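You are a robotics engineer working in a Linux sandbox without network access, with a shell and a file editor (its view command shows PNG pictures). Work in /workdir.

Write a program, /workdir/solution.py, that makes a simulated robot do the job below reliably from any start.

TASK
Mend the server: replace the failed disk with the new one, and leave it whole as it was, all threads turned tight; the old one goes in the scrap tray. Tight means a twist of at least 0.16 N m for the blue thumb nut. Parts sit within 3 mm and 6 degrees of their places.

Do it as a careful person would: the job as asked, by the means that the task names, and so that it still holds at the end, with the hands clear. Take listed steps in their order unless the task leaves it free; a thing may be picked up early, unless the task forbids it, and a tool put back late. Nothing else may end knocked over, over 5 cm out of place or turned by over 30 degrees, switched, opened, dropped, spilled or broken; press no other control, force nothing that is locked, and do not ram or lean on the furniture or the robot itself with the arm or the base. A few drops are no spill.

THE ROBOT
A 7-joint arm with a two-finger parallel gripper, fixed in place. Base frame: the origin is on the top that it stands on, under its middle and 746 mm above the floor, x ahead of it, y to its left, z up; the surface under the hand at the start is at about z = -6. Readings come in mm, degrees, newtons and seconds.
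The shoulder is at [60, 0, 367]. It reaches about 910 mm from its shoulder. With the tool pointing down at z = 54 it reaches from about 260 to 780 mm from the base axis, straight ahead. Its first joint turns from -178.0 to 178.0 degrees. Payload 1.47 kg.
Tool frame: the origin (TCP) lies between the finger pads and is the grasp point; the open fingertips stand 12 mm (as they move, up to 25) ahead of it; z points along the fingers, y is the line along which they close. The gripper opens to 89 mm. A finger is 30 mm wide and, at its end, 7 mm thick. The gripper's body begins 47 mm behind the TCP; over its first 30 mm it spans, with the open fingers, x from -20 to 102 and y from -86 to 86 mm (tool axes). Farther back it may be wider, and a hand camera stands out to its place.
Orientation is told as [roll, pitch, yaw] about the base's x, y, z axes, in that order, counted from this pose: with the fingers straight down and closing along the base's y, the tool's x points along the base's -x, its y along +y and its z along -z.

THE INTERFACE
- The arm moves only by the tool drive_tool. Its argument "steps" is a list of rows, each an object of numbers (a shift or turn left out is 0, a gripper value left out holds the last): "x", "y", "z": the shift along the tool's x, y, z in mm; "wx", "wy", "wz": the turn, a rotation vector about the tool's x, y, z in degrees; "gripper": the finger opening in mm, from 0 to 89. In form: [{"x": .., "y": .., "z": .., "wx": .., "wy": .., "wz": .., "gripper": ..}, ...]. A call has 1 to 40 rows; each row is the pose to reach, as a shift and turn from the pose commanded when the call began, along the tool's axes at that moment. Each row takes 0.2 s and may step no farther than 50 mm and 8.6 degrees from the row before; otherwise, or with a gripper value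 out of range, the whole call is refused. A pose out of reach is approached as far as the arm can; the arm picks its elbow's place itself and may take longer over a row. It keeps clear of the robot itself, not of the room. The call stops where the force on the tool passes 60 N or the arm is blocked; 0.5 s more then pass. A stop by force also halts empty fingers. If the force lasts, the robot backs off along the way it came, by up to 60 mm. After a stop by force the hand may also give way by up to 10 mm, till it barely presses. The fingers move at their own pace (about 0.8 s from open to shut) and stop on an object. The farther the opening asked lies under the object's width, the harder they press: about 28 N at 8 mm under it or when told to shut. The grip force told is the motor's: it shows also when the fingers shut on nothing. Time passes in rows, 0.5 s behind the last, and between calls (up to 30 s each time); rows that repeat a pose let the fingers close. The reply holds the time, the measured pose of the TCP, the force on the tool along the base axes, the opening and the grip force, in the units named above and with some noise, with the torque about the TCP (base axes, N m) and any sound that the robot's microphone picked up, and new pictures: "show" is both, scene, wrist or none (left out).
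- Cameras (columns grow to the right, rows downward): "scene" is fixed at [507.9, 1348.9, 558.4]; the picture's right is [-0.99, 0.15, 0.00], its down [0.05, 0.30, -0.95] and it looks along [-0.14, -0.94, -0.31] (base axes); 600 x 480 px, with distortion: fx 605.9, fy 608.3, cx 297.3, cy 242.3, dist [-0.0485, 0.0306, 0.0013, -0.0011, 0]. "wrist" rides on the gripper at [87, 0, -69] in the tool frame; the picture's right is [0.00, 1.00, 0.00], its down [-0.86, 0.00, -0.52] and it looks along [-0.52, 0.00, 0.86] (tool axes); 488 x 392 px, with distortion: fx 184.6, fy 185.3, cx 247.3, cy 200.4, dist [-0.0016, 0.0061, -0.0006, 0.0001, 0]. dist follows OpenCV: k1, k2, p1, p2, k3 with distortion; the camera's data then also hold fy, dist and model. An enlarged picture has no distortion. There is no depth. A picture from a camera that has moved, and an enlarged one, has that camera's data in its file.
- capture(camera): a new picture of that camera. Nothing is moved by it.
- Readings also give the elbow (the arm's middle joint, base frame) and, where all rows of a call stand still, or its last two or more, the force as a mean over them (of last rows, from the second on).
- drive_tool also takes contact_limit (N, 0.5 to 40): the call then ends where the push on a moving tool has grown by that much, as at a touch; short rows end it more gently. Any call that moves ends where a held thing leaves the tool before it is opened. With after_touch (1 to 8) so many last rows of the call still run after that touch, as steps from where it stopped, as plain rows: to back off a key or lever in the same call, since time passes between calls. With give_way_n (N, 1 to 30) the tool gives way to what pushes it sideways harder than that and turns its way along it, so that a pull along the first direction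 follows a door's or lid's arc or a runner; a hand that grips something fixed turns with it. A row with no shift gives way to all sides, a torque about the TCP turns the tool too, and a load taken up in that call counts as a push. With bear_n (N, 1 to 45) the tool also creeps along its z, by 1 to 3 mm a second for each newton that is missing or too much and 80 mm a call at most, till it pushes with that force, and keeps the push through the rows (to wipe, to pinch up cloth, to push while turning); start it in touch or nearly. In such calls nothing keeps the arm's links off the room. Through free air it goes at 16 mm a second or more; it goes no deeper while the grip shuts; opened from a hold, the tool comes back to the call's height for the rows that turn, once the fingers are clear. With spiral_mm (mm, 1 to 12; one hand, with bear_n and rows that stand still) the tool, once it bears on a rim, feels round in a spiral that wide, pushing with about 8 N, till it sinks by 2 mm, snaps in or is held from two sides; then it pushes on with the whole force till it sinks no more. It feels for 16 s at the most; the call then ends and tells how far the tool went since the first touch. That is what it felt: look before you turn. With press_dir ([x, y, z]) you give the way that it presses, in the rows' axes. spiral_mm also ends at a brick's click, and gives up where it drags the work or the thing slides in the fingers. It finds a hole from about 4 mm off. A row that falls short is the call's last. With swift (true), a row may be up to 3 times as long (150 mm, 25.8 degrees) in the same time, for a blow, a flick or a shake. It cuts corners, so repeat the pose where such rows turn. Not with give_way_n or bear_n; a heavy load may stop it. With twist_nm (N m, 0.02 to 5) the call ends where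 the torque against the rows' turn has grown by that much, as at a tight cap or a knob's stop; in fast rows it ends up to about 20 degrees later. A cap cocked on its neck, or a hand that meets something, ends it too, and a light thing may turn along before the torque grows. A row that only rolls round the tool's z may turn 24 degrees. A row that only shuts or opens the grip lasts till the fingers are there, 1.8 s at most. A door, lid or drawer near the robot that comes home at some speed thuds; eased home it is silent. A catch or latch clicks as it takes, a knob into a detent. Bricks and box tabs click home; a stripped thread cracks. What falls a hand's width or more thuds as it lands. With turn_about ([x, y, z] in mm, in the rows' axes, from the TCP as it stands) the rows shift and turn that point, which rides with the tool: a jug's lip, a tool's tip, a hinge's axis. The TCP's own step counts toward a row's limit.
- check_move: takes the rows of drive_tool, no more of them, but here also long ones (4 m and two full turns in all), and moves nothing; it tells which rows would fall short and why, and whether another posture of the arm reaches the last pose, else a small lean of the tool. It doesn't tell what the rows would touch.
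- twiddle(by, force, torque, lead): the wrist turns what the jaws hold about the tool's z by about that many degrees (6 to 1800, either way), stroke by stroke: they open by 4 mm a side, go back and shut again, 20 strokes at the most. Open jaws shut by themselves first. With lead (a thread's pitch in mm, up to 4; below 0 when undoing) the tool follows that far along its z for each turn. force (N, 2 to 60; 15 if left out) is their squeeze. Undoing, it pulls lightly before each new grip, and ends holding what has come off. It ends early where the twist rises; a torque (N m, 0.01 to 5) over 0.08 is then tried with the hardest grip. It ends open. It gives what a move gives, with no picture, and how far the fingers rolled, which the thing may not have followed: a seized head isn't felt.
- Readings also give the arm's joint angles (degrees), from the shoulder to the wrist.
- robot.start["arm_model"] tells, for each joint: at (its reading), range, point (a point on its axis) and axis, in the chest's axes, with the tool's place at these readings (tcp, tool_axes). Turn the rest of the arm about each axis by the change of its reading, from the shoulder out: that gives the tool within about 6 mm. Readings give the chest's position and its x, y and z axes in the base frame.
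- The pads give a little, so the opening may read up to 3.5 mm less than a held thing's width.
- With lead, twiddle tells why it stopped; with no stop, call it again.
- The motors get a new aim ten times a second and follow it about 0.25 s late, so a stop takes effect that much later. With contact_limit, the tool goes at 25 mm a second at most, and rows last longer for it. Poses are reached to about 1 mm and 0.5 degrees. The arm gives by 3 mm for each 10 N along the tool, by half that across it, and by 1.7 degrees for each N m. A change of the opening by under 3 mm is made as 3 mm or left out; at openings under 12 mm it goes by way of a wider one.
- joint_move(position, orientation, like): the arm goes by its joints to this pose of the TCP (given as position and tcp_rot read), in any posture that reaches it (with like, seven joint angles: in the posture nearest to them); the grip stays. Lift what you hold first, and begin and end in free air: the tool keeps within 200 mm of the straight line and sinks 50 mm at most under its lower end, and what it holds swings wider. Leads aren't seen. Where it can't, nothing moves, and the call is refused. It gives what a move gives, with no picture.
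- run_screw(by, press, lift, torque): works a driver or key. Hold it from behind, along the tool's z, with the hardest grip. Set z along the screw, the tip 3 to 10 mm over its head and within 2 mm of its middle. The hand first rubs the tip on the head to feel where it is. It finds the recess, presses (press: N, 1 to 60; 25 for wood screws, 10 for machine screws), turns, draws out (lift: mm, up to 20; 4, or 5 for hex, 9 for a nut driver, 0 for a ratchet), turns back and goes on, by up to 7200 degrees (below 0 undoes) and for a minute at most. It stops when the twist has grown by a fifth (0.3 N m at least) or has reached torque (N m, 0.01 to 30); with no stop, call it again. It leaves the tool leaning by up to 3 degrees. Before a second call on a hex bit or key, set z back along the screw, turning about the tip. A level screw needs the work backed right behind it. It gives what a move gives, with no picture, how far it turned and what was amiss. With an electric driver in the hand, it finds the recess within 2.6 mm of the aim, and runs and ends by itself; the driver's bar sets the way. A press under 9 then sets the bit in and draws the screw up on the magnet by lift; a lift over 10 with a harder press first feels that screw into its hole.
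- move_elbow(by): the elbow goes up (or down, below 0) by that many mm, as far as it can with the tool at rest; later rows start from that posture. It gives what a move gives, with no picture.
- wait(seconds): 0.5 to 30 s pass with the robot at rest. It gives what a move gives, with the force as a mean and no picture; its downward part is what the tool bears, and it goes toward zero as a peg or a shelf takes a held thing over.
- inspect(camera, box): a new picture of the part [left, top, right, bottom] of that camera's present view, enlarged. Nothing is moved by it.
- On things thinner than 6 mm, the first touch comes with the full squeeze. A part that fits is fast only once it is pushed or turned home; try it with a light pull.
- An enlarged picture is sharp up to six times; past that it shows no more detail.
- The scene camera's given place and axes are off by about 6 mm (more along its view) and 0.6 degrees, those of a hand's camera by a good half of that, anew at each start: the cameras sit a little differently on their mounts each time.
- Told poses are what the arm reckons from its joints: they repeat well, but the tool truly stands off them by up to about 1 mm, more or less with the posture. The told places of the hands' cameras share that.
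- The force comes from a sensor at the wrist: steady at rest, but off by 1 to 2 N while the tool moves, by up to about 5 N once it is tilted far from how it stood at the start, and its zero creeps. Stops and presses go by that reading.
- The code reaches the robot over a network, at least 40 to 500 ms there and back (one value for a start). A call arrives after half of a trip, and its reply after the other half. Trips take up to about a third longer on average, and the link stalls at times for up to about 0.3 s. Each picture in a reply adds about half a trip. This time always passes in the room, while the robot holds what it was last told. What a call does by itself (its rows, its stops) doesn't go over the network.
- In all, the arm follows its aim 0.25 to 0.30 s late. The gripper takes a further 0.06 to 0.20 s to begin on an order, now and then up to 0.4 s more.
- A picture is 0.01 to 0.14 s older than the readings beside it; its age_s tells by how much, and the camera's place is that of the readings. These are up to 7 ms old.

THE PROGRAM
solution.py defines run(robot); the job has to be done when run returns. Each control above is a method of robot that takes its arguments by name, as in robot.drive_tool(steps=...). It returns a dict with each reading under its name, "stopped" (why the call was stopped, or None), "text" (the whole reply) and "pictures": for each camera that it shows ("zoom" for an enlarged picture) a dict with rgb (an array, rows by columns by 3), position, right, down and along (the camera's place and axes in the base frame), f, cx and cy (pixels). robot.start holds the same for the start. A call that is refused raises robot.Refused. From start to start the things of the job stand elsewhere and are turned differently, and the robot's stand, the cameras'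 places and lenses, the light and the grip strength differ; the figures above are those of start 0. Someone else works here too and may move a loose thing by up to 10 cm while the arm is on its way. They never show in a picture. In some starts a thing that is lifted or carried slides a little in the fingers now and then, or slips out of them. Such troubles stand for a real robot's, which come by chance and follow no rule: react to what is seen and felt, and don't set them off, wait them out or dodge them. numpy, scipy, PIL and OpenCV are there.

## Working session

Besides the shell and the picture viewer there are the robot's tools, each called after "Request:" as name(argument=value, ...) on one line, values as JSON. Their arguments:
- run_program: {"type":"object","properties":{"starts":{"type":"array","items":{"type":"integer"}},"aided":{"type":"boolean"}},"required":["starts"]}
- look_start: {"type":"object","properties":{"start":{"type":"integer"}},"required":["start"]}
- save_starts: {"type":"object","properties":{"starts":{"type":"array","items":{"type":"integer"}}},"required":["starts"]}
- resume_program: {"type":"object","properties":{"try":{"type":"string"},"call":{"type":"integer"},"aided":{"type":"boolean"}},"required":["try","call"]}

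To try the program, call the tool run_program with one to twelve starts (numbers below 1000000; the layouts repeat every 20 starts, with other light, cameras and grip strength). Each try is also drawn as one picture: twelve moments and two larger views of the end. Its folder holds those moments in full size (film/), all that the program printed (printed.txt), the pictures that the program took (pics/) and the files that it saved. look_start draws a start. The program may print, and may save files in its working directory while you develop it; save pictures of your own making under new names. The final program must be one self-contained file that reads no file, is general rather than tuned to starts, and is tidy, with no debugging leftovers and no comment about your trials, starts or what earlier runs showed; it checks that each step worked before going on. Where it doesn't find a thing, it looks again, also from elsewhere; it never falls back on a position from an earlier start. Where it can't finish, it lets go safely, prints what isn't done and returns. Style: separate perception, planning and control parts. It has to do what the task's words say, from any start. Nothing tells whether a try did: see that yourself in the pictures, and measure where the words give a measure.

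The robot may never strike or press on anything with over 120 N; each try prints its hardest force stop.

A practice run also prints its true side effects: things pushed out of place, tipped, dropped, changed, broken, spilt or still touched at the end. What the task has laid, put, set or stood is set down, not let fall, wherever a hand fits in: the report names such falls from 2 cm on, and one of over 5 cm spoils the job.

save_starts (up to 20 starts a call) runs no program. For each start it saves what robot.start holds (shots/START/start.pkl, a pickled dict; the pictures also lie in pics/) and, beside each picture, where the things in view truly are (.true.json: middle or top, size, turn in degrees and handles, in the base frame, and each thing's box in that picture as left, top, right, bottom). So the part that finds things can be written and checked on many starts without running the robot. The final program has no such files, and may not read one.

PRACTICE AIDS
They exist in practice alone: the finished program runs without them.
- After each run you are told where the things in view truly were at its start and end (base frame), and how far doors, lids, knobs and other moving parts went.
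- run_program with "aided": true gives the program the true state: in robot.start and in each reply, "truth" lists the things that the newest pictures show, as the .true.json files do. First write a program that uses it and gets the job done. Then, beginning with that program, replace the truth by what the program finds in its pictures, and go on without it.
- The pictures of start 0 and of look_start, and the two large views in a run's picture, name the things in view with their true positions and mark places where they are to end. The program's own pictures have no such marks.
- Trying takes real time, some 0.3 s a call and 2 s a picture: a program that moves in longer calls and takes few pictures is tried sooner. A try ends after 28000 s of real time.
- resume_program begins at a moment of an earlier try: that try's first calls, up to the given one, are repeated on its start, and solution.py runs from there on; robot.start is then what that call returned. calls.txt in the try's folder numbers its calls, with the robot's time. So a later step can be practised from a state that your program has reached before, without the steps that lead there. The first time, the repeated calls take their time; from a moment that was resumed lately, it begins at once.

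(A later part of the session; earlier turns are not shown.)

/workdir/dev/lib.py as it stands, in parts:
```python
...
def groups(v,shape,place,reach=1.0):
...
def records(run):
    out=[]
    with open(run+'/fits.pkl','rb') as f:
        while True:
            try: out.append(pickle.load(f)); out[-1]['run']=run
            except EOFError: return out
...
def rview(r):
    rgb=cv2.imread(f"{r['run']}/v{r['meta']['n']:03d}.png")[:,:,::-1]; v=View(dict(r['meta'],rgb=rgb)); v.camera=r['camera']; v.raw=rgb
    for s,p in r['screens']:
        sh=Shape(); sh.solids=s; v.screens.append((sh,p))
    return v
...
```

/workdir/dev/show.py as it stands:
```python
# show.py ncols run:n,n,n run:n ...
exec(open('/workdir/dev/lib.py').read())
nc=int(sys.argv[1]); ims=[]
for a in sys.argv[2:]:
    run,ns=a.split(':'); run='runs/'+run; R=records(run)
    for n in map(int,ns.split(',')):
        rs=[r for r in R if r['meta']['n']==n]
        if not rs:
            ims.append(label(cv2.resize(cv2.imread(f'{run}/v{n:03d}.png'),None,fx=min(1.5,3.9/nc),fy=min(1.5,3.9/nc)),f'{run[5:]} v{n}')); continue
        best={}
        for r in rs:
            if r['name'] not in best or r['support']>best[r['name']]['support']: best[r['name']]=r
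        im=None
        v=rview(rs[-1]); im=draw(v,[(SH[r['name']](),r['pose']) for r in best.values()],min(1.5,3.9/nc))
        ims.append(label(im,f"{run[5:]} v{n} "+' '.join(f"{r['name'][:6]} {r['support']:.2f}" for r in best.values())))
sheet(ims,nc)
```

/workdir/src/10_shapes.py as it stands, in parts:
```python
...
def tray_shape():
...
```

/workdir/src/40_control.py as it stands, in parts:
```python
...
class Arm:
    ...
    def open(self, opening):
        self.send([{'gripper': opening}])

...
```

```bash
cd /workdir && ls runs/016_start2 | head -20; grep -v "refine" runs/016_start2/log.txt | awk '$1>300' | cut -c1-230 | head -190
```

```text
calls.txt
film
film.png
fits.pkl
log.txt
pics
printed.txt
solution.py
v001.png
v002.png
v003.png
v004.png
v005.png
v006.png
v007.png
v008.png
v009.png
v010.png
v011.png
v012.png
  300.1     send 1 {'gripper': 32.0}  -> [172.5  69.9  96.9  -0.3   0.3] F [0.1, -0.4, 0.0] Tz 0.0 g 31.6 j7 -1.2  
  302.0     send 6 {'z': -25.0} {'contact_limit': 8} -> [171.9  69.7 121.8  -0.3   0.3] F [-0.1, -0.6, -0.2] Tz 0.0 g 31.6 j7 -1.6  
  303.3     send 3 {'z': -35.0}  -> [172.1  69.6 157.4  -0.3   0.3] F [0.2, -0.8, -0.2] Tz -0.01 g 31.6 j7 -2.1  
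  303.3  > sight hood
  303.3     locate v026 hood sup 1.00 at [171.7  69.9  -0.1  -0.4   0. ] d [ 0.63  0.15  0.08 -0.01  0.03 -0.1 ] 0.3s
  303.3  > take_off fan deck
  303.3  > pick_up fan deck
  303.3  > reach_for fan deck
  303.3  > find fan deck
  303.3  > find server
  305.2     send 4 {'z': -55.7}  -> [172.1  69.6 213.1  -0.4   0.2] F [0.3, -0.7, 0.0] Tz -0.01 g 31.6 j7 -3.0  
  307.1     send 6 {'x': -172.3, 'y': 70.5, 'z': -31.3}  -> [ -0.3  -1.  243.4   0.1   0.3] F [-0.1, -0.6, -0.4] Tz 0.0 g 31.6 j7 -19.8  
  307.1  > sight server
  307.1     locate v027 server sup 0.85 at [ 0.2 -0.3 -0.5  0.   0. ] d [ 0.2  -0.33 -0.55 -0.01 -0.04  0.05] 0.2s
  308.5     send 2 {'z': 13.5}  -> [ -0.3  -1.1 230.9   0.1   0.3] F [0.4, -0.6, 0.3] Tz 0.0 g 59.5 j7 -19.5  
  308.5  > sight fan deck
  308.5     locate v028 fan deck sup 0.96 at [  0.2   0.3 131.6  -0.    0. ] d [ 0.21  0.33 -0.42 -0.   -0.01 -0.03] 0.2s
  310.2     send 3 {'y': -0.4, 'z': 30.2}  -> [  0.   -0.6 200.7   0.1   0.4] F [0.5, -0.6, -0.1] Tz 0.01 g 59.5 j7 -18.8  
  310.2  > sight fan deck
  310.2     locate v029 fan deck sup 0.95 at [ -0.    0.2 131.4  -0.    0. ] d [-0.26 -0.09 -0.17 -0.    0.02  0.02] 0.2s
  311.9     send 3 {'z': 27.2}  -> [  0.2  -0.7 173.5   0.1   0.3] F [0.4, -0.5, 0.1] Tz 0.01 g 59.5 j7 -18.0  
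  312.9     send 1 {'y': -0.6}  -> [  0.2  -0.6 173.6   0.1   0.3] F [0.6, -0.4, 0.1] Tz 0.01 g 59.5 j7 -17.6  
  313.8     send 1 {'y': -0.6}  -> [ -0.6   0.4 173.3   0.1   0.2] F [0.1, -0.7, 0.3] Tz 0.0 g 59.5 j7 -17.6  
  314.7     send 1 {'x': 0.4}  -> [  0.4   0.6 173.5   0.1   0.3] F [0.3, -0.4, 0.1] Tz 0.0 g 59.5 j7 -17.8  
  315.6     send 1 {}  -> [ -0.5   0.2 174.6   0.1   0.2] F [0.3, -0.5, 0.0] Tz 0.0 g 59.5 j7 -18.0  
  317.4     send 6 {'z': 16.3} {'contact_limit': 5} -> [  0.3   0.1 157.5   0.1   0.3] F [0.3, -0.7, 0.1] Tz 0.0 g 59.5 j7 -17.5  
  317.4  > grasp fan deck
  318.7     send 1 {'gripper': 36.0}  -> [  0.3   0.3 157.4   0.2   0.2] F [0.5, -0.7, 0.2] Tz 0.0 g 47.9 j7 -17.0  
  318.7  > lift
  320.1     send 4 {'z': -10.0} {'contact_limit': 10} -> [ -0.    0.2 168.6   0.1   0.3] F [0.2, -0.6, -0.6] Tz 0.0 g 47.9 j7 -17.4  
  322.2     send 7 {'z': -31.5} {'contact_limit': 10} -> [ -0.3   0.2 199.7   0.1   0.3] F [0.3, -0.8, -0.8] Tz 0.0 g 47.9 j7 -18.4  
  322.2  > check_hold
  322.2  > park
  324.8     send 3 {'z': -21.2}  -> [  0.3   0.  220.9   0.1   0.3] F [0.1, -0.5, -0.7] Tz 0.0 g 47.9 j7 -18.9  
  328.4     send 15 {'x': -154.3, 'y': 109.8, 'z': 143.1, 'wy': 0.4}  -> [-153.8 -109.5   77.     0.2    0.3] F [0.2, -0.9, -0.6] Tz 0.01 g 47.9 j7 -42.6  
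  328.4  > check_hold
  332.3     send 8 {'z': 36.7} {'contact_limit': 5} -> [-154.8 -109.3   40.4    0.1    0.2] F [0.5, -0.6, -0.3] Tz 0.0 g 47.9 j7 -42.3  
  334.5     send 11 {'z': 15.0} {'contact_limit': 4} -> [-154.1 -109.8   33.6    0.1    0.2] F [-0.3, -0.3, 0.0] Tz 0.02 g 47.9 j7 -42.3 stopped in row 8: the force on the tool changed by as much as was aske 
  334.5  > let_go
  335.8     send 1 {'gripper': 60.0}  -> [-154.5 -109.2   33.6    0.2    0.2] F [0.4, -0.4, -0.2] Tz 0.0 g 59.5 j7 -42.3  
  337.6     send 6 {'z': -25.0} {'contact_limit': 8} -> [-154.4 -109.    58.1    0.2    0.2] F [0.3, -0.6, -0.1] Tz 0.0 g 59.5 j7 -42.5  
  338.9     send 3 {'z': -35.0}  -> [-155.4 -108.5   93.2    0.1    0.2] F [0.4, -0.8, -0.2] Tz -0.01 g 59.5 j7 -43.1  
  338.9  > sight fan deck
  338.9     locate v032 fan deck sup 0.97 at [-154.7 -109.6   -0.7    0.1    0. ] d [-0.07  0.5   0.14  0.    0.05  0.03] 0.2s
  338.9  > take_off clamp bar
  338.9  > pick_up clamp bar
  338.9  > reach_for clamp bar
  338.9  > find clamp bar
  338.9  > find server
  341.1     send 6 {'x': 0.4, 'z': -119.2}  -> [-155.3 -108.5  213.2    0.1    0.3] F [0.6, -0.3, 0.3] Tz -0.01 g 59.5 j7 -44.2  
  343.2     send 6 {'x': 154.6, 'y': -109.5, 'z': -30.7}  -> [ -0.4   0.5 244.4  -0.    0.2] F [0.1, -0.6, 0.1] Tz -0.01 g 59.5 j7 -19.2  
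  343.2  > sight server
  343.2     locate v033 server sup 0.87 at [ 0.1 -0.2 -0.2 -0.   0.1] d [ 0.13 -0.17 -0.2  -0.01 -0.05 -0.03] 0.2s
  344.8     send 3 {'z': 27.1}  -> [ -0.8   0.2 217.1  -0.    0.2] F [0.2, -0.6, 0.4] Tz 0.0 g 35.7 j7 -18.7  
  344.8  > sight clamp bar
  344.8     locate v034 clamp bar sup 1.00 at [  0.1   0.3 122.2   0.    0. ] d [ 0.1   0.33  0.17 -0.    0.01  0.02] 0.2s
  346.5     send 3 {'y': -0.4, 'z': 25.9}  -> [ -1.1   0.5 191.7  -0.    0.2] F [0.5, -0.9, 0.4] Tz 0.0 g 35.7 j7 -18.0  
  346.5  > sight clamp bar
  346.5     locate v035 clamp bar sup 1.00 at [ -0.1   0.5 122.2   0.    0. ] d [-0.18  0.17  0.07 -0.   -0.01  0.02] 0.2s
  348.1     send 3 {'z': 26.9}  -> [ -0.7   0.2 164.3  -0.    0.2] F [0.2, -0.5, 0.1] Tz 0.0 g 35.7 j7 -17.1  
  348.9     send 1 {'x': 0.4}  -> [  0.1   0.8 164.6  -0.    0.2] F [0.0, -0.6, 0.0] Tz 0.01 g 35.7 j7 -17.0  
  350.8     send 6 {'z': 15.5} {'contact_limit': 5} -> [ -0.    0.7 149.1  -0.    0.2] F [0.4, -0.4, 0.5] Tz 0.0 g 35.7 j7 -16.5  
  350.8  > grasp clamp bar
  352.1     send 1 {'gripper': 12.0}  -> [ -0.1   0.6 149.1  -0.    0.2] F [0.3, -0.6, 0.5] Tz -0.01 g 24.1 j7 -16.5  
  352.1  > lift
  353.7     send 5 {'z': -10.0} {'contact_limit': 10} -> [ -0.6   0.9 159.   -0.    0.2] F [0.3, -0.3, -0.1] Tz -0.01 g 24.1 j7 -16.9  
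  356.2     send 9 {'z': -40.8} {'contact_limit': 10} -> [ -0.4   0.9 199.6  -0.    0.2] F [0.5, -0.4, 0.1] Tz -0.01 g 24.1 j7 -18.2  
  356.2  > check_hold
  356.2  > park
  357.7     send 3 {'z': -16.5}  -> [ -0.2   0.6 216.8  -0.    0.2] F [0.2, -0.4, 0.1] Tz 0.0 g 24.1 j7 -18.7  
  361.1     send 13 {'x': 0.4, 'y': 125.2, 'z': 143.1}  -> [  -0.1 -124.3   72.8   -0.     0.2] F [0.2, -0.4, 0.2] Tz 0.0 g 24.1 j7 -28.2  
  361.1  > check_hold
  363.6     send 8 {'z': 39.9} {'contact_limit': 5} -> [   0.1 -124.5   32.7   -0.     0.2] F [0.3, -0.5, -0.3] Tz 0.0 g 24.1 j7 -27.6  
  365.7     send 11 {'z': 15.0} {'contact_limit': 4} -> [   0.1 -124.7   26.8   -0.     0.2] F [-0.6, -0.2, 0.8] Tz 0.0 g 24.1 j7 -27.6 stopped in row 7: the force on the tool changed by as much as was aske 
  365.7  > let_go
  367.7     send 1 {'gripper': 36.0}  -> [   0.1 -124.8   26.9   -0.1    0.3] F [-0.5, -1.9, 2.1] Tz 0.0 g 36.4 j7 -27.3  
  370.4     send 6 {'z': -25.0} {'contact_limit': 8} -> [   0.2 -124.8   51.5   -0.     0.2] F [0.3, -0.4, 0.0] Tz 0.0 g 36.0 j7 -28.0  
  371.6     send 3 {'z': -35.0}  -> [  -0.3 -124.1   86.8   -0.     0.3] F [0.1, -0.2, 0.2] Tz -0.01 g 36.0 j7 -28.6  
  371.6  > sight clamp bar
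  371.6     locate v038 clamp bar sup 0.99 at [   0.3 -124.6   -0.1   -0.1    0.1] d [ 0.44  0.35  0.14  0.   -0.   -0.04] 0.2s
  371.6  > find_failed_disk
  371.6  > find server
  373.8     send 6 {'x': 0.4, 'z': -126.2}  -> [  -0.7 -124.1  213.1   -0.     0.3] F [0.1, -0.2, -0.3] Tz 0.0 g 36.0 j7 -31.0  
  375.5     send 5 {'y': -124.5, 'z': -31.1}  -> [  0.2   0.8 243.8  -0.    0.3] F [0.4, -0.4, 0.4] Tz -0.02 g 36.0 j7 -19.1  
  375.5  > sight server
  375.5     locate v039 server sup 0.87 at [-0.1  0.4 -0.1  0.   0. ] d [-0.09  0.38 -0.05  0.01 -0.02  0.  ] 0.2s
  375.5  > scrap
  375.5  > find scrap tray
  378.4     send 8 {'x': -255.2, 'y': -9.5, 'z': 30.9, 'wz': -0.5}  -> [-255.3   10.2  212.6    0.5    0. ] F [0.5, -0.5, 0.3] Tz -0.01 g 36.0 j7 -41.3  
  378.4  > sight scrap tray
  378.4     locate v041 scrap tray sup 0.75 at [-254.9   10.2    0.5   -0.1    0.2] d [ 0.28  1.06 -0.02  0.01  0.11 -0.66] 0.2s
  378.4  > pick_up failed disk
  378.4  > reach_for failed disk
  378.4  > find failed disk
  378.4  > find server
  381.1     send 8 {'x': 255.0, 'y': 11.5, 'z': -30.9, 'wz': 0.5}  -> [  0.8   0.6 243.7  -0.    0.2] F [0.2, -0.8, 0.1] Tz -0.01 g 36.0 j7 -19.1  
  381.1  > sight server
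  381.1     locate v042 server sup 0.90 at [ 0.2 -0.2 -0.1 -0.   0. ] d [ 0.23 -0.16 -0.08 -0.02 -0.03 -0.01] 0.2s
  383.2     send 3 {'x': -11.8, 'z': 30.9}  -> [-11.9   0.4 213.4   0.    0.1] F [0.3, -0.3, 0.1] Tz -0.01 g 80.2 j7 -19.4  
  383.2  > sight failed disk
  383.2     locate v043 failed disk sup 0.98 at [-12.4   0.   13.5   0.1   0. ] d [-0.44  0.01 -0.51 -0.    0.02  0.06] 0.1s
  384.8     send 3 {'x': -0.6, 'z': 42.2}  -> [-13.1   1.2 171.    0.    0.2] F [0.3, -0.6, 0.3] Tz 0.0 g 80.2 j7 -18.1  
  384.8  > sight failed disk
  384.8     locate v044 failed disk sup 0.99 at [-12.6  -0.   13.2   0.1   0. ] d [-0.16 -0.02 -0.32  0.    0.01  0.04] 0.1s
  386.4     send 3 {'z': 27.3}  -> [-12.2   0.8 143.7   0.1   0.1] F [0.4, -0.1, -0.1] Tz 0.01 g 80.2 j7 -17.1  
  387.3     send 1 {'y': 0.5}  -> [-12.7   0.8 143.5   0.    0.1] F [0.2, 0.0, 0.2] Tz 0.0 g 80.2 j7 -17.1  
  388.1     send 1 {'y': 0.6}  -> [-11.9  -0.  143.5   0.    0.1] F [0.1, 0.0, 0.2] Tz 0.0 g 80.2 j7 -17.2  
  389.0     send 1 {'x': -0.5}  -> [-12.9  -0.7 144.5   0.    0.1] F [0.2, 0.0, 0.1] Tz -0.01 g 80.2 j7 -17.4  
  389.8     send 1 {'y': -0.5, 'z': 0.5}  -> [-12.3  -0.3 143.3   0.    0.4] F [0.1, -0.1, 0.0] Tz 0.0 g 80.2 j7 -17.9  
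  392.1     send 8 {'z': 23.5} {'contact_limit': 5} -> [-12.9  -0.3 120.    0.    0.4] F [0.4, -0.3, 0.2] Tz -0.01 g 80.2 j7 -15.9  
  392.1  > grasp failed disk
  393.3     send 1 {'gripper': 58.0}  -> [-12.9   0.2 120.3   0.1   0.4] F [0.1, 1.4, 1.1] Tz 0.0 g 70.0 j7 -15.9  
  393.3  > lift
  394.8     send 4 {'z': -10.0} {'contact_limit': 40} -> [-12.6   0.6 130.2   0.    0.4] F [0.5, -0.2, -1.1] Tz 0.0 g 70.0 j7 -16.3  pop
  401.6     send 31 {'z': -150.1} {'contact_limit': 10} -> [-13.    0.4 279.8   0.    0.4] F [0.0, -0.2, -1.1] Tz -0.01 g 70.0 j7 -21.3  
  401.6  > check_hold
  401.6 check {'stopped': None, 'text': 'every row is in reach', 'every row is in reach': '', 'pictures': {}}
  404.2     send 3 {'z': -21.4}  -> [-13.3   0.6 301.5   0.    0.4] F [0.2, -0.3, -1.3] Tz -0.01 g 70.0 j7 -21.7  
  409.3     send 22 {'x': -242.3, 'y': -11.3, 'z': 76.2, 'wx': 23.5, 'wy': -23.5, 'wz': 87.9}  -> [-255.2   10.8  224.4  -89.9   30. ] F [0.7, -0.5, -0.9] Tz 0.05 g 70.0 j7 25.7  
  409.3  > check_hold
  409.3  > sight scrap tray
  409.3     locate v047 scrap tray sup 0.68 at [-255.3   10.6    0.6   -0.1    0.2] d [-0.19  0.3  -0.19 -0.    0.01  0.02] 0.2s
  409.3  !! scrap Trouble('the scrap tray has been moved')
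  409.3  > free_hand
  412.7     send 6 {'z': -30.0} {'contact_limit': 10} -> [-255.3   -3.9  250.8  -89.9   30. ] F [0.4, -0.4, -1.0] Tz 0.02 g 70.0 j7 26.1  
  412.7  > scrap
  412.7  > find scrap tray
  414.2     send 4 {'x': -24.3, 'z': -42.3}  -> [-255.9   -4.1  299.6  -89.9   29.9] F [0.8, -0.7, -1.0] Tz 0.04 g 70.0 j7 28.5  
  418.6     send 17 {'x': -12.1, 'z': 7.0, 'wx': -23.4, 'wy': 23.4, 'wz': -87.8}  -> [-255.5    9.9  298.4   -0.2    0.2] F [0.2, -0.6, -1.2] Tz 0.0 g 70.0 j7 -27.6  
  418.6  > sight scrap tray
  418.6     locate v048 scrap tray sup 0.72 at [-255.2   10.1    0.7   -0.1    0.2] d [-0.09 -0.19 -0.03 -0.    0.03 -0.01] 0.2s
  418.6  > pick_up failed disk
  418.6 check {'stopped': None, 'text': 'every row is in reach', 'every row is in reach': '', 'pictures': {}}
  424.4     send 22 {'y': -1.7, 'z': 76.3, 'wx': 22.5, 'wy': -22.5, 'wz': 87.9}  -> [-255.9   11.4  223.2  -89.9   28.8] F [0.6, -1.0, -0.9] Tz 0.05 g 70.0 j7 29.9  
  424.4  > check_hold
  424.4  > sight scrap tray
  424.4     locate v050 scrap tray sup 0.69 at [-255.8    7.4    0.7   -0.1    0.2] d [-0.55 -2.71 -0.03 -0.    0.01  0.01] 0.2s
  427.6     send 5 {'x': 31.3, 'y': 0.6, 'z': 51.3}  -> [-255.9    9.3  162.8  -90.    28.8] F [0.3, -0.5, -0.7] Tz 0.01 g 70.0 j7 23.9  
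  430.5     send 11 {'x': 26.0, 'z': 47.3} {'contact_limit': 5} -> [-255.9    9.6  108.5  -89.9   28.8] F [0.7, -0.4, -0.9] Tz 0.06 g 70.0 j7 16.1  
  432.0     send 11 {'x': 7.7, 'z': 14.0} {'contact_limit': 2.5} -> [-255.5    9.2  104.9  -90.    28.9] F [0.3, -0.5, 0.2] Tz 0.03 g 70.0 j7 15.5 stopped in row 5: the force on the tool changed by as much as was aske 
  438.8     send 30 {'x': 72.4, 'y': 0.4, 'z': 32.4, 'wy': 20.9} {'contact_limit': 18} -> [-256.3  -38.8   43.3  -90.4    8.8] F [-0.4, -1.0, 5.2] Tz 0.02 g 70.0 j7 10.2  
  440.8     send 1 {'gripper': 76.0}  -> [-256.5  -38.6   43.   -90.4    8.8] F [0.1, -0.2, 0.4] Tz 0.0 g 75.5 j7 10.1  
  443.1     send 8 {'x': -5.6, 'z': -39.6} {'contact_limit': 6} -> [-256.3  -38.8   81.5  -90.4    7.8] F [0.2, -0.7, 0.2] Tz -0.01 g 75.5 j7 24.0  
  443.1  > find scrap tray
  445.0     send 6 {'x': -18.4, 'z': -130.7}  -> [-256.2  -38.5  213.3  -90.4    7.7] F [0.0, -0.3, 0.2] Tz -0.02 g 75.5 j7 42.7  
  448.5     send 14 {'x': -45.5, 'z': 6.4, 'wx': -6.3, 'wy': 6.3, 'wz': -89.8}  -> [-256.2    7.8  213.3   -0.3    0.1] F [0.6, -0.7, -0.3] Tz 0.0 g 75.5 j7 -24.6  
  448.5  > sight scrap tray
  448.5     locate v051 scrap tray sup 0.80 at [-255.3    9.9    0.8   -0.1    0.3] d [0.47 2.49 0.16 0.   0.08 0.02] 0.2s
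  448.5  > sight failed disk
  448.5     locate v052 failed disk sup 0.91 at [-256.3   54.1    6.6   89.5   89.6] d [ 1.68 -0.84  7.26  0.09  0.36 -0.64] 0.1s
  448.5  > fit_new_disk
  448.5  > find server
  451.6     send 8 {'x': 255.8, 'y': 6.9, 'z': -30.8}  -> [  0.3   0.3 244.4  -0.3   0.1] F [0.2, -0.3, -0.3] Tz -0.01 g 75.5 j7 -21.9  
  451.6  > sight server
  451.6     locate v053 server sup 0.92 at [-0.   0.1  0.1  0.   0. ] d [-0.05  0.15  0.08  0.01  0.    0.02] 0.2s
  451.6  > pick_up new disk
  451.6  > reach_for new disk
  451.6  > find new disk
  453.7     send 5 {'x': -150.9, 'y': -19.8, 'z': 30.8, 'wz': -0.6}  -> [-152.1   20.   213.5    0.2    0.3] F [0.7, -0.7, 0.0] Tz 0.0 g 79.6 j7 -18.9  
  453.7  > sight new disk
  453.7     locate v054 new disk sup 0.86 at [-150.8   20.4   -0.4    0.     0.2] d [ 0.06  0.68 -0.59  0.    0.11 -0.53] 0.2s
  455.3     send 3 {'x': 0.4, 'y': -0.7, 'z': 56.2, 'wz': 0.5}  -> [-150.7   20.2  156.8   -0.3    0.2] F [0.0, -0.6, 0.3] Tz 0.0 g 79.6 j7 -20.2  
  455.3  > sight new disk
  455.3     locate v055 new disk sup 0.92 at [-151.    20.    -0.7   -0.1    0.2] d [-0.28 -0.41 -0.3  -0.    0.03 -0.07] 0.2s
  456.9     send 3 {'y': 0.4, 'z': 27.3}  -> [-151.2   20.3  129.9   -0.3    0.2] F [-0.2, -0.3, -0.2] Tz -0.01 g 79.6 j7 -22.9  
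  457.8     send 1 {'x': 0.5}  -> [-150.    19.3  130.4    0.2    0.4] F [0.3, -0.5, -0.2] Tz 0.0 g 79.6 j7 -24.4  
  458.8     send 1 {'x': -0.4, 'y': -0.4, 'z': 0.4}  -> [-151.    19.8  130.1    0.2    0.2] F [0.0, -0.1, 0.1] Tz 0.0 g 79.6 j7 -23.6  
  459.7     send 1 {'x': 0.3}  -> [-150.9   20.2  129.4    0.2    0.2] F [0.1, -0.2, -0.2] Tz 0.0 g 79.6 j7 -23.6  
  460.6     send 1 {'z': -0.3}  -> [-149.2   20.1  129.5   -0.3    0.5] F [0.4, -0.5, -0.1] Tz 0.0 g 79.6 j7 -24.0  
  462.8     send 8 {'z': 23.5} {'contact_limit': 5} -> [-150.3   20.3  106.2   -0.3    0.5] F [0.3, -0.4, 0.0] Tz 0.0 g 79.6 j7 -28.3  
  462.8  > grasp new disk
  464.1     send 1 {'gripper': 58.0}  -> [-150.3   20.4  106.3   -0.3    0.5] F [0.2, 0.1, 0.3] Tz 0.0 g 70.0 j7 -28.2  
  464.1  > lift
  465.5     send 4 {'z': -10.0} {'contact_limit': 10} -> [-150.4   19.9  116.4   -0.3    0.5] F [0.0, -0.4, -1.4] Tz 0.0 g 70.0 j7 -26.2  
  467.7     send 7 {'z': -32.1} {'contact_limit': 10} -> [-149.9   20.1  148.7   -0.3    0.5] F [0.2, -0.6, -1.2] Tz 0.0 g 70.0 j7 -21.6  
  467.7  > check_hold
  467.7  > lower_into
  469.9     send 7 {'x': -0.4, 'z': -147.7}  -> [-150.2   19.8  296.1   -0.3    0.5] F [0.3, -0.5, -1.7] Tz -0.01 g 70.0 j7 -16.8  
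  472.4     send 9 {'x': 138.2, 'y': 19.4, 'z': 12.6, 'wy': 1.3}  -> [-11.3  -0.8 282.6  -0.3   1.1] F [0.3, -0.7, -1.3] Tz 0.01 g 70.0 j7 -21.1  
  472.4  > check_hold
  473.7     send 1 {'x': 0.5, 'z': 7.6, 'wy': -1.3}  -> [-10.6  -0.7 274.9  -0.3   0.5] F [0.2, -0.5, -1.2] Tz 0.01 g 70.0 j7 -21.3  
  477.7     send 17 {'z': 80.2} {'contact_limit': 6} -> [-11.4  -0.2 194.4  -0.3   0.5] F [0.2, -0.4, -1.3] Tz 0.0 g 70.0 j7 -24.4  
  478.6     send 1 {'y': -0.3, 'z': -0.5}  -> [-11.3  -0.3 195.4  -0.3   0.5] F [0.0, -0.4, -1.3] Tz 0.0 g 70.0 j7 -24.4  
  479.4     send 1 {'y': -0.4}  -> [-11.3  -0.1 195.   -0.3   0. ] F [0.3, -0.6, -1.3] Tz 0.0 g 70.0 j7 -23.9  
  480.3     send 1 {}  -> [-11.3  -0.1 195.5  -0.3   0.5] F [0.2, -0.5, -1.5] Tz 0.0 g 70.0 j7 -23.3  
  481.2     send 1 {'wx': 0.3}  -> [-10.5   0.5 194.7  -0.3   0.5] F [0.2, -0.5, -1.6] Tz 0.0 g 70.0 j7 -24.3  
  483.8     send 10 {'z': 12.0} {'contact_limit': 4} -> [-11.4   0.6 186.   -0.3   0.6] F [-0.3, -0.2, -1.1] Tz 0.01 g 70.0 j7 -24.8 stopped in row 10: the force on the tool changed by as much as was ask 
  487.5     send 15 {'x': 0.4, 'y': 0.8, 'z': 57.5, 'wx': -0.3} {'contact_limit': 8} -> [-11.4   0.2 128.4  -0.2   0.1] F [-0.9, -0.7, -1.0] Tz 0.03 g 70.0 j7 -28.0  
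  489.8     send 8 {'z': 10.9} {'contact_limit': 5} -> [-12.4   0.3 120.2  -0.2   0.2] F [-1.9, -0.4, 0.5] Tz 0.03 g 70.0 j7 -28.9 stopped in row 8: the force on the tool changed by as much as was aske snap
  490.6     send 1 {'z': 1.5}  -> [-12.3   0.3 120.2  -0.2   0.2] F [-5.2, 0.4, 3.8] Tz 0.02 g 70.0 j7 -28.9  
```

```bash
cd /workdir && python3 dev/show.py 3 016_start2:49,50,56,57,67,68
```

```text
(no output)
```

View /workdir/pics/a.png

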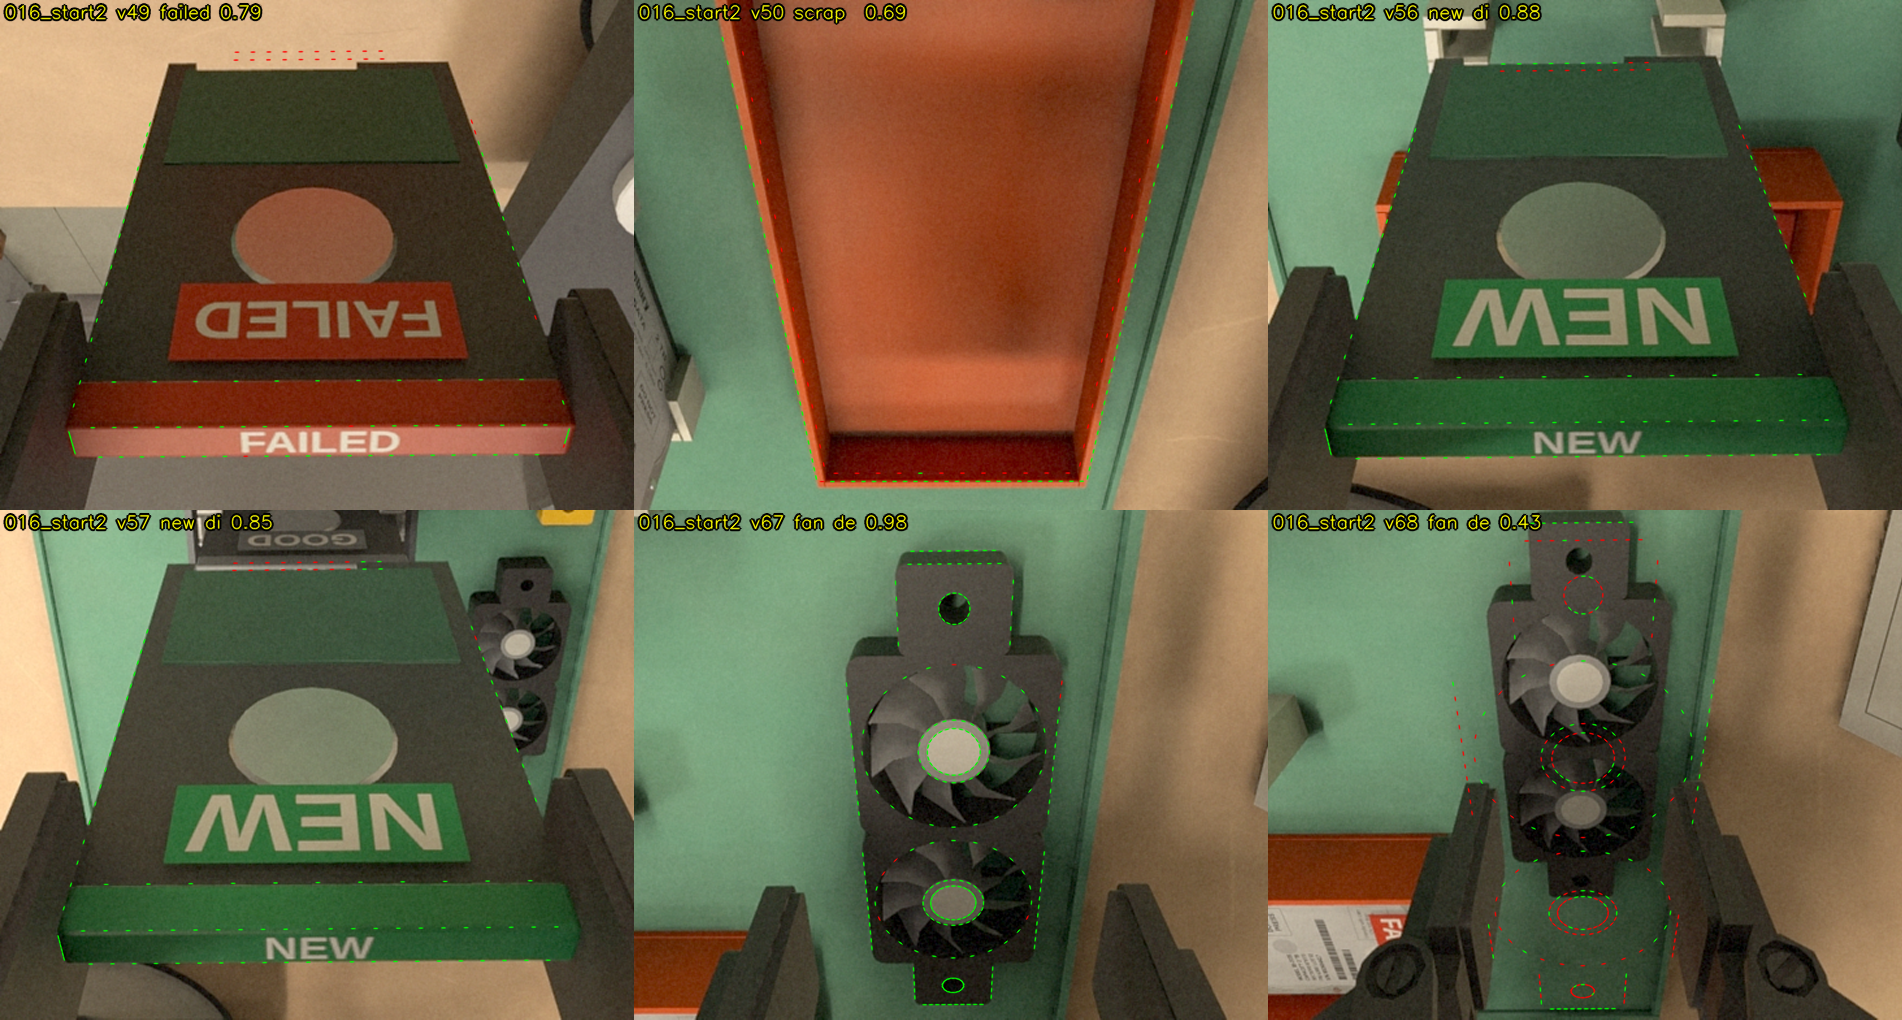

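```bash
cd /workdir && grep -v "refine" runs/016_start2/log.txt | awk '$1>489' | cut -c1-200 | head -120; cat runs/016_start2/printed.txt
```

```text
  489.8     send 8 {'z': 10.9} {'contact_limit': 5} -> [-12.4   0.3 120.2  -0.2   0.2] F [-1.9, -0.4, 0.5] Tz 0.03 g 70.0 j7 -28.9 stopped in row 8: the force on the tool changed by as much as was ask
  490.6     send 1 {'z': 1.5}  -> [-12.3   0.3 120.2  -0.2   0.2] F [-5.2, 0.4, 3.8] Tz 0.02 g 70.0 j7 -28.9  
  491.5     send 1 {'z': 1.5}  -> [-12.3   0.3 120.2  -0.2   0.2] F [-6.1, 0.8, 6.0] Tz 0.03 g 70.0 j7 -28.9  
  492.4     send 1 {'z': 1.5}  -> [-12.2   0.3 120.2  -0.2   0.2] F [-8.5, 1.7, 11.1] Tz 0.02 g 70.0 j7 -28.9  
  493.2     send 1 {'z': 1.5}  -> [-12.3   0.2 120.2  -0.3   0.2] F [-9.3, 2.1, 13.4] Tz 0.01 g 70.0 j7 -28.9  
  494.1     send 1 {'z': 1.5}  -> [-12.2   0.2 120.2  -0.3   0.2] F [-11.5, 2.8, 18.1] Tz 0.09 g 70.0 j7 -28.9  
  494.9     send 1 {'z': 1.5}  -> [-12.2   0.2 120.2  -0.3   0.2] F [-12.5, 3.1, 20.1] Tz 0.05 g 70.0 j7 -28.9  
  495.8     send 1 {'z': 1.5}  -> [-12.1   0.2 120.2  -0.3   0.3] F [-14.6, 4.0, 24.8] Tz -0.03 g 70.0 j7 -28.9  
  496.6     send 1 {'z': 1.5}  -> [-12.    0.2 120.2  -0.3   0.3] F [-15.7, 4.4, 27.5] Tz 0.04 g 70.0 j7 -28.9  
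  497.5     send 1 {'z': 1.5}  -> [-11.8  -0.  120.3  -0.3   0.3] F [-17.8, 5.2, 31.7] Tz -0.04 g 70.0 j7 -28.9  
  498.4     send 1 {'z': 1.5}  -> [-11.7  -0.  120.3  -0.2   0.4] F [-18.7, 5.5, 34.0] Tz 0.02 g 70.0 j7 -29.0  
  499.2     send 1 {'z': 1.5}  -> [-11.3  -0.  119.1  -0.1   0.4] F [-18.0, 4.0, 35.3] Tz 0.09 g 70.0 j7 -29.2  
  500.1     send 1 {'z': 1.5}  -> [-10.7  -0.  118.   -0.2   0.2] F [-17.2, 5.3, 35.3] Tz 0.23 g 70.0 j7 -29.0  
  500.9     send 1 {'z': 1.5}  -> [ -9.8  -0.1 116.5  -0.3   0.2] F [-16.1, 4.7, 35.0] Tz 0.16 g 70.0 j7 -29.0  
  501.8     send 1 {'z': 1.5}  -> [ -9.3   0.  115.8  -0.3   0.3] F [-15.5, 4.4, 36.2] Tz 0.16 g 70.0 j7 -29.0  
  502.9     send 2 {'x': 3.2, 'z': -16.6}  -> [ -9.2   0.  115.8  -0.4   0.2] F [-4.6, -0.6, 1.7] Tz 0.12 g 70.0 j7 -28.9  
  502.9  > let_go
  504.3     send 1 {'gripper': 80.0}  -> [ -9.1   0.  115.9  -0.4   0.3] F [0.0, -0.6, 0.2] Tz 0.01 g 80.2 j7 -28.9  
  506.2     send 6 {'z': -25.0} {'contact_limit': 8} -> [ -8.    0.5 140.8  -0.3   0.3] F [-0.1, -0.7, -0.1] Tz -0.01 g 80.2 j7 -27.1  
  507.5     send 3 {'z': -35.0}  -> [ -8.2   0.3 176.3  -0.4   0.4] F [0.0, -0.7, -0.2] Tz -0.01 g 80.2 j7 -24.2  
  507.5  > check_seated new disk
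  507.5  > sight new disk
  507.5     locate v058 new disk sup 1.00 at [-10.8   0.2  12.6  -0.    0.6] d [-1.76  0.53  3.96  0.32 -0.08  0.09] 0.1s
  507.5  > put_back clamp bar
  507.5  > find server
  509.3     send 4 {'x': 10.1, 'z': -68.2, 'wy': -0.3, 'wz': -0.3}  -> [  2.3   0.8 243.8  -0.4   0.4] F [0.1, -0.5, -0.7] Tz -0.01 g 80.2 j7 -21.2  
  509.3  > sight server
  509.3     locate v059 server sup 0.89 at [ 0.8 -0.3  0.1  0.   0. ] d [ 0.84 -0.27  0.06  0.02  0.    0.  ] 0.2s
  509.3  > pick_up clamp bar
  509.3  > reach_for clamp bar
  509.3  > find clamp bar
  511.6     send 5 {'y': 125.0, 'z': 30.9}  -> [   0.4 -123.8  214.    -0.4    0.4] F [0.2, -0.2, -0.1] Tz -0.01 g 36.0 j7 -39.1  
  511.6  > sight clamp bar
  511.6     locate v060 clamp bar sup 0.90 at [  -0.1 -125.2    0.2   -0.     0.1] d [ 0.57 -0.48  0.32 -0.    0.02  0.02] 0.2s
  513.8     send 5 {'x': 0.6, 'y': 0.5, 'z': 143.8}  -> [   0.7 -125.5   69.5   -0.4    0.4] F [0.1, -0.7, 0.1] Tz 0.01 g 36.0 j7 -45.0  
  513.8  > sight clamp bar
  513.8     locate v061 clamp bar sup 0.99 at [  -0.1 -124.9    0.    -0.     0.1] d [ 0.    0.26 -0.2  -0.   -0.05  0.01] 0.2s
  515.4     send 3 {'z': 27.2}  -> [   1.6 -125.3   43.2   -0.4    0.4] F [0.2, -0.5, -0.2] Tz 0.0 g 36.0 j7 -45.8  
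  516.2     send 1 {'x': -1.2, 'z': 0.8}  -> [  -0.4 -124.8   41.7   -0.1    0.2] F [-0.4, -0.5, 0.0] Tz 0.0 g 36.0 j7 -46.2  
  517.1     send 1 {}  -> [   0.1 -125.4   42.1   -0.1    0.3] F [0.2, -0.7, 0.0] Tz 0.0 g 36.0 j7 -46.2  
  518.0     send 1 {'y': -0.3}  -> [   0.  -125.3   42.    -0.1    0.3] F [0.2, -0.6, 0.1] Tz 0.0 g 36.0 j7 -46.2  
  519.9     send 6 {'z': 15.5} {'contact_limit': 5} -> [   0.  -124.7   27.6   -0.1    0.2] F [-0.1, 0.0, 1.0] Tz -0.02 g 36.0 j7 -47.1  
  519.9  > grasp clamp bar
  521.1     send 1 {'gripper': 12.0}  -> [  -0.1 -125.1   27.2   -0.1    0.2] F [-0.5, -0.2, 1.2] Tz 0.01 g 24.1 j7 -47.1  
  521.1  > lift
  522.6     send 4 {'z': -10.0} {'contact_limit': 10} -> [   0.  -124.9   37.    -0.1    0.2] F [0.1, -0.4, -0.4] Tz 0.0 g 24.1 j7 -47.9  
  524.6     send 7 {'z': -31.0} {'contact_limit': 10} -> [   0.2 -125.4   67.6   -0.1    0.2] F [0.2, -0.7, -0.6] Tz -0.01 g 24.1 j7 -46.6  
  524.6  > check_hold
  524.6  > lower_into
  527.0     send 7 {'z': -148.7}  -> [   0.1 -125.4  216.8   -0.1    0.2] F [0.1, -0.6, -0.3] Tz -0.01 g 24.1 j7 -39.9  
  529.3     send 8 {'y': -125.2, 'z': 13.0}  -> [ -0.6   0.4 203.5  -0.1   0.2] F [-0.1, -0.7, 0.1] Tz 0.01 g 24.1 j7 -23.8  
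  529.3  > check_hold
  530.6     send 2 {'z': 8.1}  -> [ -0.1  -0.1 195.7  -0.1   0.2] F [-0.1, -0.6, -0.1] Tz 0.0 g 24.1 j7 -24.1  
  531.5     send 1 {'z': 4.1} {'contact_limit': 6} -> [ -0.3  -0.2 191.2  -0.1   0.2] F [-0.1, -0.4, -0.1] Tz 0.0 g 24.1 j7 -24.3  
  532.3     send 1 {}  -> [ -0.2  -0.2 191.5  -0.1   0.2] F [-0.2, -0.4, -0.1] Tz 0.0 g 24.1 j7 -24.3  
  533.2     send 1 {}  -> [ -0.2  -0.2 191.4  -0.1   0.2] F [-0.1, -0.5, 0.0] Tz 0.0 g 24.1 j7 -24.3  
  534.0     send 1 {}  -> [  0.6   0.6 191.3   0.4   0.3] F [0.1, -0.5, 0.1] Tz 0.0 g 24.1 j7 -24.2  
  534.9     send 1 {'x': -0.4, 'wz': 0.3}  -> [ -0.4   0.  191.2  -0.1   0.2] F [0.2, -0.8, -0.3] Tz 0.0 g 24.1 j7 -24.3  
  537.5     send 10 {'z': 12.0} {'contact_limit': 4} -> [ -0.    0.8 179.   -0.1   0.2] F [0.2, -0.4, -0.3] Tz 0.0 g 24.1 j7 -24.8  
  539.4     send 6 {'z': 24.0} {'contact_limit': 8} -> [ -0.5   0.1 154.2  -0.1   0.2] F [0.2, -0.8, 0.0] Tz 0.01 g 24.1 j7 -26.2  
  541.3     send 7 {'z': 10.1} {'contact_limit': 5} -> [ -0.1   0.4 149.1  -0.1   0.2] F [-0.6, -0.7, 0.7] Tz 0.0 g 24.1 j7 -26.5 stopped in row 7: the force on the tool changed by as much as was aske
  541.3  > let_go
  542.6     send 1 {'gripper': 36.0}  -> [ -0.1   0.3 149.   -0.1   0.2] F [-0.2, -0.9, 0.3] Tz 0.0 g 36.0 j7 -26.5  
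  544.2     send 5 {'z': -25.0} {'contact_limit': 8} -> [  0.3   0.3 174.7  -0.1   0.3] F [0.1, -0.6, -0.3] Tz 0.0 g 36.0 j7 -25.1  
  545.5     send 3 {'z': -35.0}  -> [ -0.2   0.6 209.   -0.1   0.2] F [0.2, -0.6, -0.3] Tz -0.01 g 36.0 j7 -23.4  
  545.5  > check_seated clamp bar
  545.5  > sight clamp bar
  545.5     locate v064 clamp bar sup 1.00 at [  0.2   0.2 122.3  -0.1   0.2] d [ 0.29 -0.    0.27 -0.26  0.01 -0.06] 0.1s
  545.5  > put_back fan deck
  545.5  > find server
  547.1     send 3 {'x': 0.8, 'y': 0.3, 'z': -34.9, 'wy': -0.3}  -> [  0.3  -0.1 243.9  -0.    0.3] F [0.3, -0.6, 0.1] Tz -0.01 g 36.0 j7 -22.2  
  547.1  > sight server
  547.1     locate v065 server sup 0.92 at [-0.1  0.   0.   0.   0. ] d [-0.08  0.04  0.01  0.    0.01  0.01] 0.2s
  547.1  > pick_up fan deck
  547.1  > reach_for fan deck
  547.1  > find fan deck
  549.5     send 6 {'x': -155.7, 'y': 109.6, 'z': 30.9}  -> [-155.3 -109.5  213.    -0.1    0.3] F [0.0, -0.6, 0.0] Tz 0.0 g 59.8 j7 -40.9  
  549.5  > sight fan deck
  549.5     locate v066 fan deck sup 0.99 at [-155.1 -109.6   -0.3    0.     0.1] d [ 0.51 -0.03  0.07 -0.    0.02 -0.02] 0.2s
  551.6     send 5 {'x': 0.6, 'z': 144.2}  -> [-155.1 -109.5   69.2   -0.     0.3] F [-0.1, -0.5, 0.4] Tz 0.0 g 59.8 j7 -60.2  
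  551.6  > sight fan deck
  551.6     locate v067 fan deck sup 0.98 at [-155.  -109.8   -0.5    0.1    0.2] d [ 0.09 -0.14 -0.23 -0.    0.02  0.03] 0.2s
  553.2     send 3 {'z': 27.2}  -> [-154.8 -109.6   41.7   -0.     0.3] F [0.3, -0.4, 0.2] Tz 0.0 g 59.8 j7 -63.6  
  555.1     send 6 {'z': 16.3} {'contact_limit': 5} -> [-155.9 -109.4   25.7   -0.     0.3] F [-0.1, -0.6, 0.1] Tz 0.0 g 59.8 j7 -65.4  
  555.1  > grasp fan deck
  556.4     send 1 {'gripper': 36.0}  -> [-155.9 -109.4   25.9   -0.1    0.3] F [0.3, -0.6, 0.9] Tz 0.02 g 47.9 j7 -65.3  
  556.4  > lift
  557.8     send 4 {'z': -10.0} {'contact_limit': 10} -> [-155.8 -109.4   35.2   -0.     0.3] F [0.4, -0.7, -1.0] Tz 0.01 g 47.9 j7 -64.2  
  559.9     send 7 {'z': -31.7} {'contact_limit': 10} -> [-155.5 -108.8   67.4   -0.     0.3] F [0.3, -0.8, 0.0] Tz -0.01 g 47.9 j7 -60.2  
  559.9  > check_hold
  559.9  !! check_hold Trouble('the fan deck cannot be made out in the hand')
  559.9  !! lift Trouble('the fan deck cannot be made out in the hand')
  559.9  !! pick_up Trouble('the fan deck cannot be made out in the hand')
  559.9  !! put_back Trouble('the fan deck cannot be made out in the hand')
  559.9  > free_hand
  561.7     send 7 {'z': -30.0} {'contact_limit': 10} -> [-155.2 -109.2   68.6   -0.     0.3] F [0.0, -0.8, 0.0] Tz -0.01 g 36.0 j7 -60.0 stopped in row 1: the held thing left the tool; the commanded 
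  561.7  !! free_hand Trouble('stopped in row 1: the held thing left the tool')
  561.7 end
Trouble: the scrap tray has been moved.
Trouble: the fan deck cannot be made out in the hand.
Not done: put back the fan deck; put back the hood; tighten the second thumb nut; tighten the first thumb nut.
t 561.7
```

```bash
cd /workdir && cat > dev/t6.py <<'E'
exec(open('/workdir/dev/lib.py').read())
R=records('runs/016_start2')+records('runs/016_start4')
for r in R:
    if r['name']=='scrap tray':
        v=rview(r); print(r['run'],r['meta']['n'],r['support']); groups(v,tray_shape(),r['pose'],2.5)
E
python3 dev/t6.py | head -70; ls runs/009_start1/pics | tail -5; ls runs/010_start1/pics | tail -30; python3 dev/show.py 3 016_start2:41,48,51,52,54,55
```

```text
runs/016_start2 8 0.7391304347826086
      [  0. -70.  30.] r51.0 8 found 1.00 outward -0.59 +- 0.24
      [ 0. 70. 30.] r51.0 8 found 1.00 outward -1.80 +- 0.50
      [53.  0. 30.] r68.0 35 found 1.00 outward -0.15 +- 0.87
      [ -0. -66.  30.] r44.9 4 found 1.00 outward 3.46 +- 0.25
      [-0. 66. 30.] r44.9 4 found 1.00 outward 2.21 +- 0.03
      [49.  0. 30.] r61.9 16 found 0.94 outward 3.28 +- 2.16
      [53.  0.  0.] r65.9 17 found 0.88 outward -0.06 +- 0.89
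runs/016_start2 41 0.7538461538461538
      [  0. -70.  30.] r51.0 26 found 1.00 outward -0.08 +- 0.03
      [-53.   0.  30.] r68.0 35 found 1.00 outward 0.03 +- 0.03
      [ 0. 70. 30.] r51.0 26 found 1.00 outward -0.06 +- 0.02
      [53.  0. 30.] r68.0 35 found 1.00 outward 0.09 +- 0.03
      [ -0. -66.  30.] r44.9 12 found 1.00 outward 0.83 +- 0.18
      [-49.   0.  30.] r61.9 16 found 1.00 outward 0.48 +- 0.12
      [-0. 66. 30.] r44.9 12 found 1.00 outward 1.12 +- 0.04
      [49.  0. 30.] r61.9 16 found 1.00 outward 1.53 +- 0.09
      [53.  0.  0.] r65.9 17 found 1.00 outward -0.08 +- 0.04
runs/016_start2 47 0.6764705882352942
      [-53.   0.  30.] r68.0 33 found 1.00 outward -0.02 +- 0.02
      [ 0. 70. 30.] r51.0 26 found 1.00 outward -0.04 +- 0.02
      [53.  0. 30.] r68.0 33 found 1.00 outward -0.02 +- 0.02
      [-49.   0.  30.] r61.9 16 found 1.00 outward 1.06 +- 0.07
      [-0. 66. 30.] r44.9 12 found 1.00 outward 0.73 +- 0.06
      [49.  0. 30.] r61.9 16 found 1.00 outward 1.12 +- 0.09
runs/016_start2 48 0.717948717948718
      [  0. -70.  30.] r51.0 26 found 1.00 outward -0.04 +- 0.02
      [-53.   0.  30.] r68.0 35 found 1.00 outward -0.01 +- 0.02
      [ 0. 70. 30.] r51.0 26 found 1.00 outward -0.02 +- 0.03
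      [53.  0. 30.] r68.0 35 found 1.00 outward 0.03 +- 0.02
      [ -0. -66.  30.] r44.9 12 found 1.00 outward 0.83 +- 0.15
      [-49.   0.  30.] r61.9 16 found 1.00 outward 0.62 +- 0.11
      [-0. 66. 30.] r44.9 12 found 1.00 outward 1.19 +- 0.03
      [49.  0. 30.] r61.9 16 found 1.00 outward 1.49 +- 0.10
      [53.  0.  0.] r65.9 17 found 1.00 outward -0.03 +- 0.05
runs/016_start2 50 0.6865671641791045
      [-53.   0.  30.] r68.0 33 found 1.00 outward -0.00 +- 0.02
      [ 0. 70. 30.] r51.0 26 found 1.00 outward 0.00 +- 0.13
      [53.  0. 30.] r68.0 33 found 1.00 outward -0.00 +- 0.02
      [-49.   0.  30.] r61.9 15 found 1.00 outward 1.12 +- 0.09
      [-0. 66. 30.] r44.9 12 found 0.17 outward -1.86 +- 1.34
      [49.  0. 30.] r61.9 15 found 1.00 outward 1.08 +- 0.10
runs/016_start2 51 0.8
      [  0. -70.  30.] r51.0 26 found 1.00 outward -0.08 +- 0.04
      [-53.   0.  30.] r68.0 35 found 1.00 outward 0.03 +- 0.04
      [ 0. 70. 30.] r51.0 26 found 1.00 outward -0.04 +- 0.04
      [53.  0. 30.] r68.0 35 found 1.00 outward 0.07 +- 0.03
      [ -0. -66.  30.] r44.9 12 found 1.00 outward 0.73 +- 0.16
      [-49.   0.  30.] r61.9 16 found 1.00 outward 0.38 +- 0.09
      [-0. 66. 30.] r44.9 12 found 1.00 outward 1.12 +- 0.04
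      [49.  0. 30.] r61.9 16 found 1.00 outward 1.51 +- 0.10
      [53.  0.  0.] r65.9 17 found 1.00 outward 0.02 +- 0.04
runs/016_start4 8 0.7743589743589744
      [  0. -70.  30.] r51.0 26 found 0.92 outward -3.58 +- 1.70
      [-53.   0.  30.] r68.0 35 found 1.00 outward 0.61 +- 0.27
      [ 0. 70. 30.] r51.0 26 found 0.92 outward 0.10 +- 1.03
      [53.  0. 30.] r68.0 35 found 0.77 outward 1.16 +- 0.78
      [ -0. -66.  30.] r44.9 12 found 1.00 outward 0.41 +- 0.15
      [-49.   0.  30.] r61.9 16 found 0.19 outward -0.35 +- 0.28
      [-0. 66. 30.] r44.9 12 found 0.25 outward 0.32 +- 0.34
      [49.  0. 30.] r61.9 16 found 1.00 outward -0.13 +- 0.15
      [-53.   0.   0.] r65.9 17 found 1.00 outward -0.19 +- 0.23ls: cannot access 'runs/009_start1/pics': No such file or directory
ls: cannot access 'runs/010_start1/pics': No such file or directory
```

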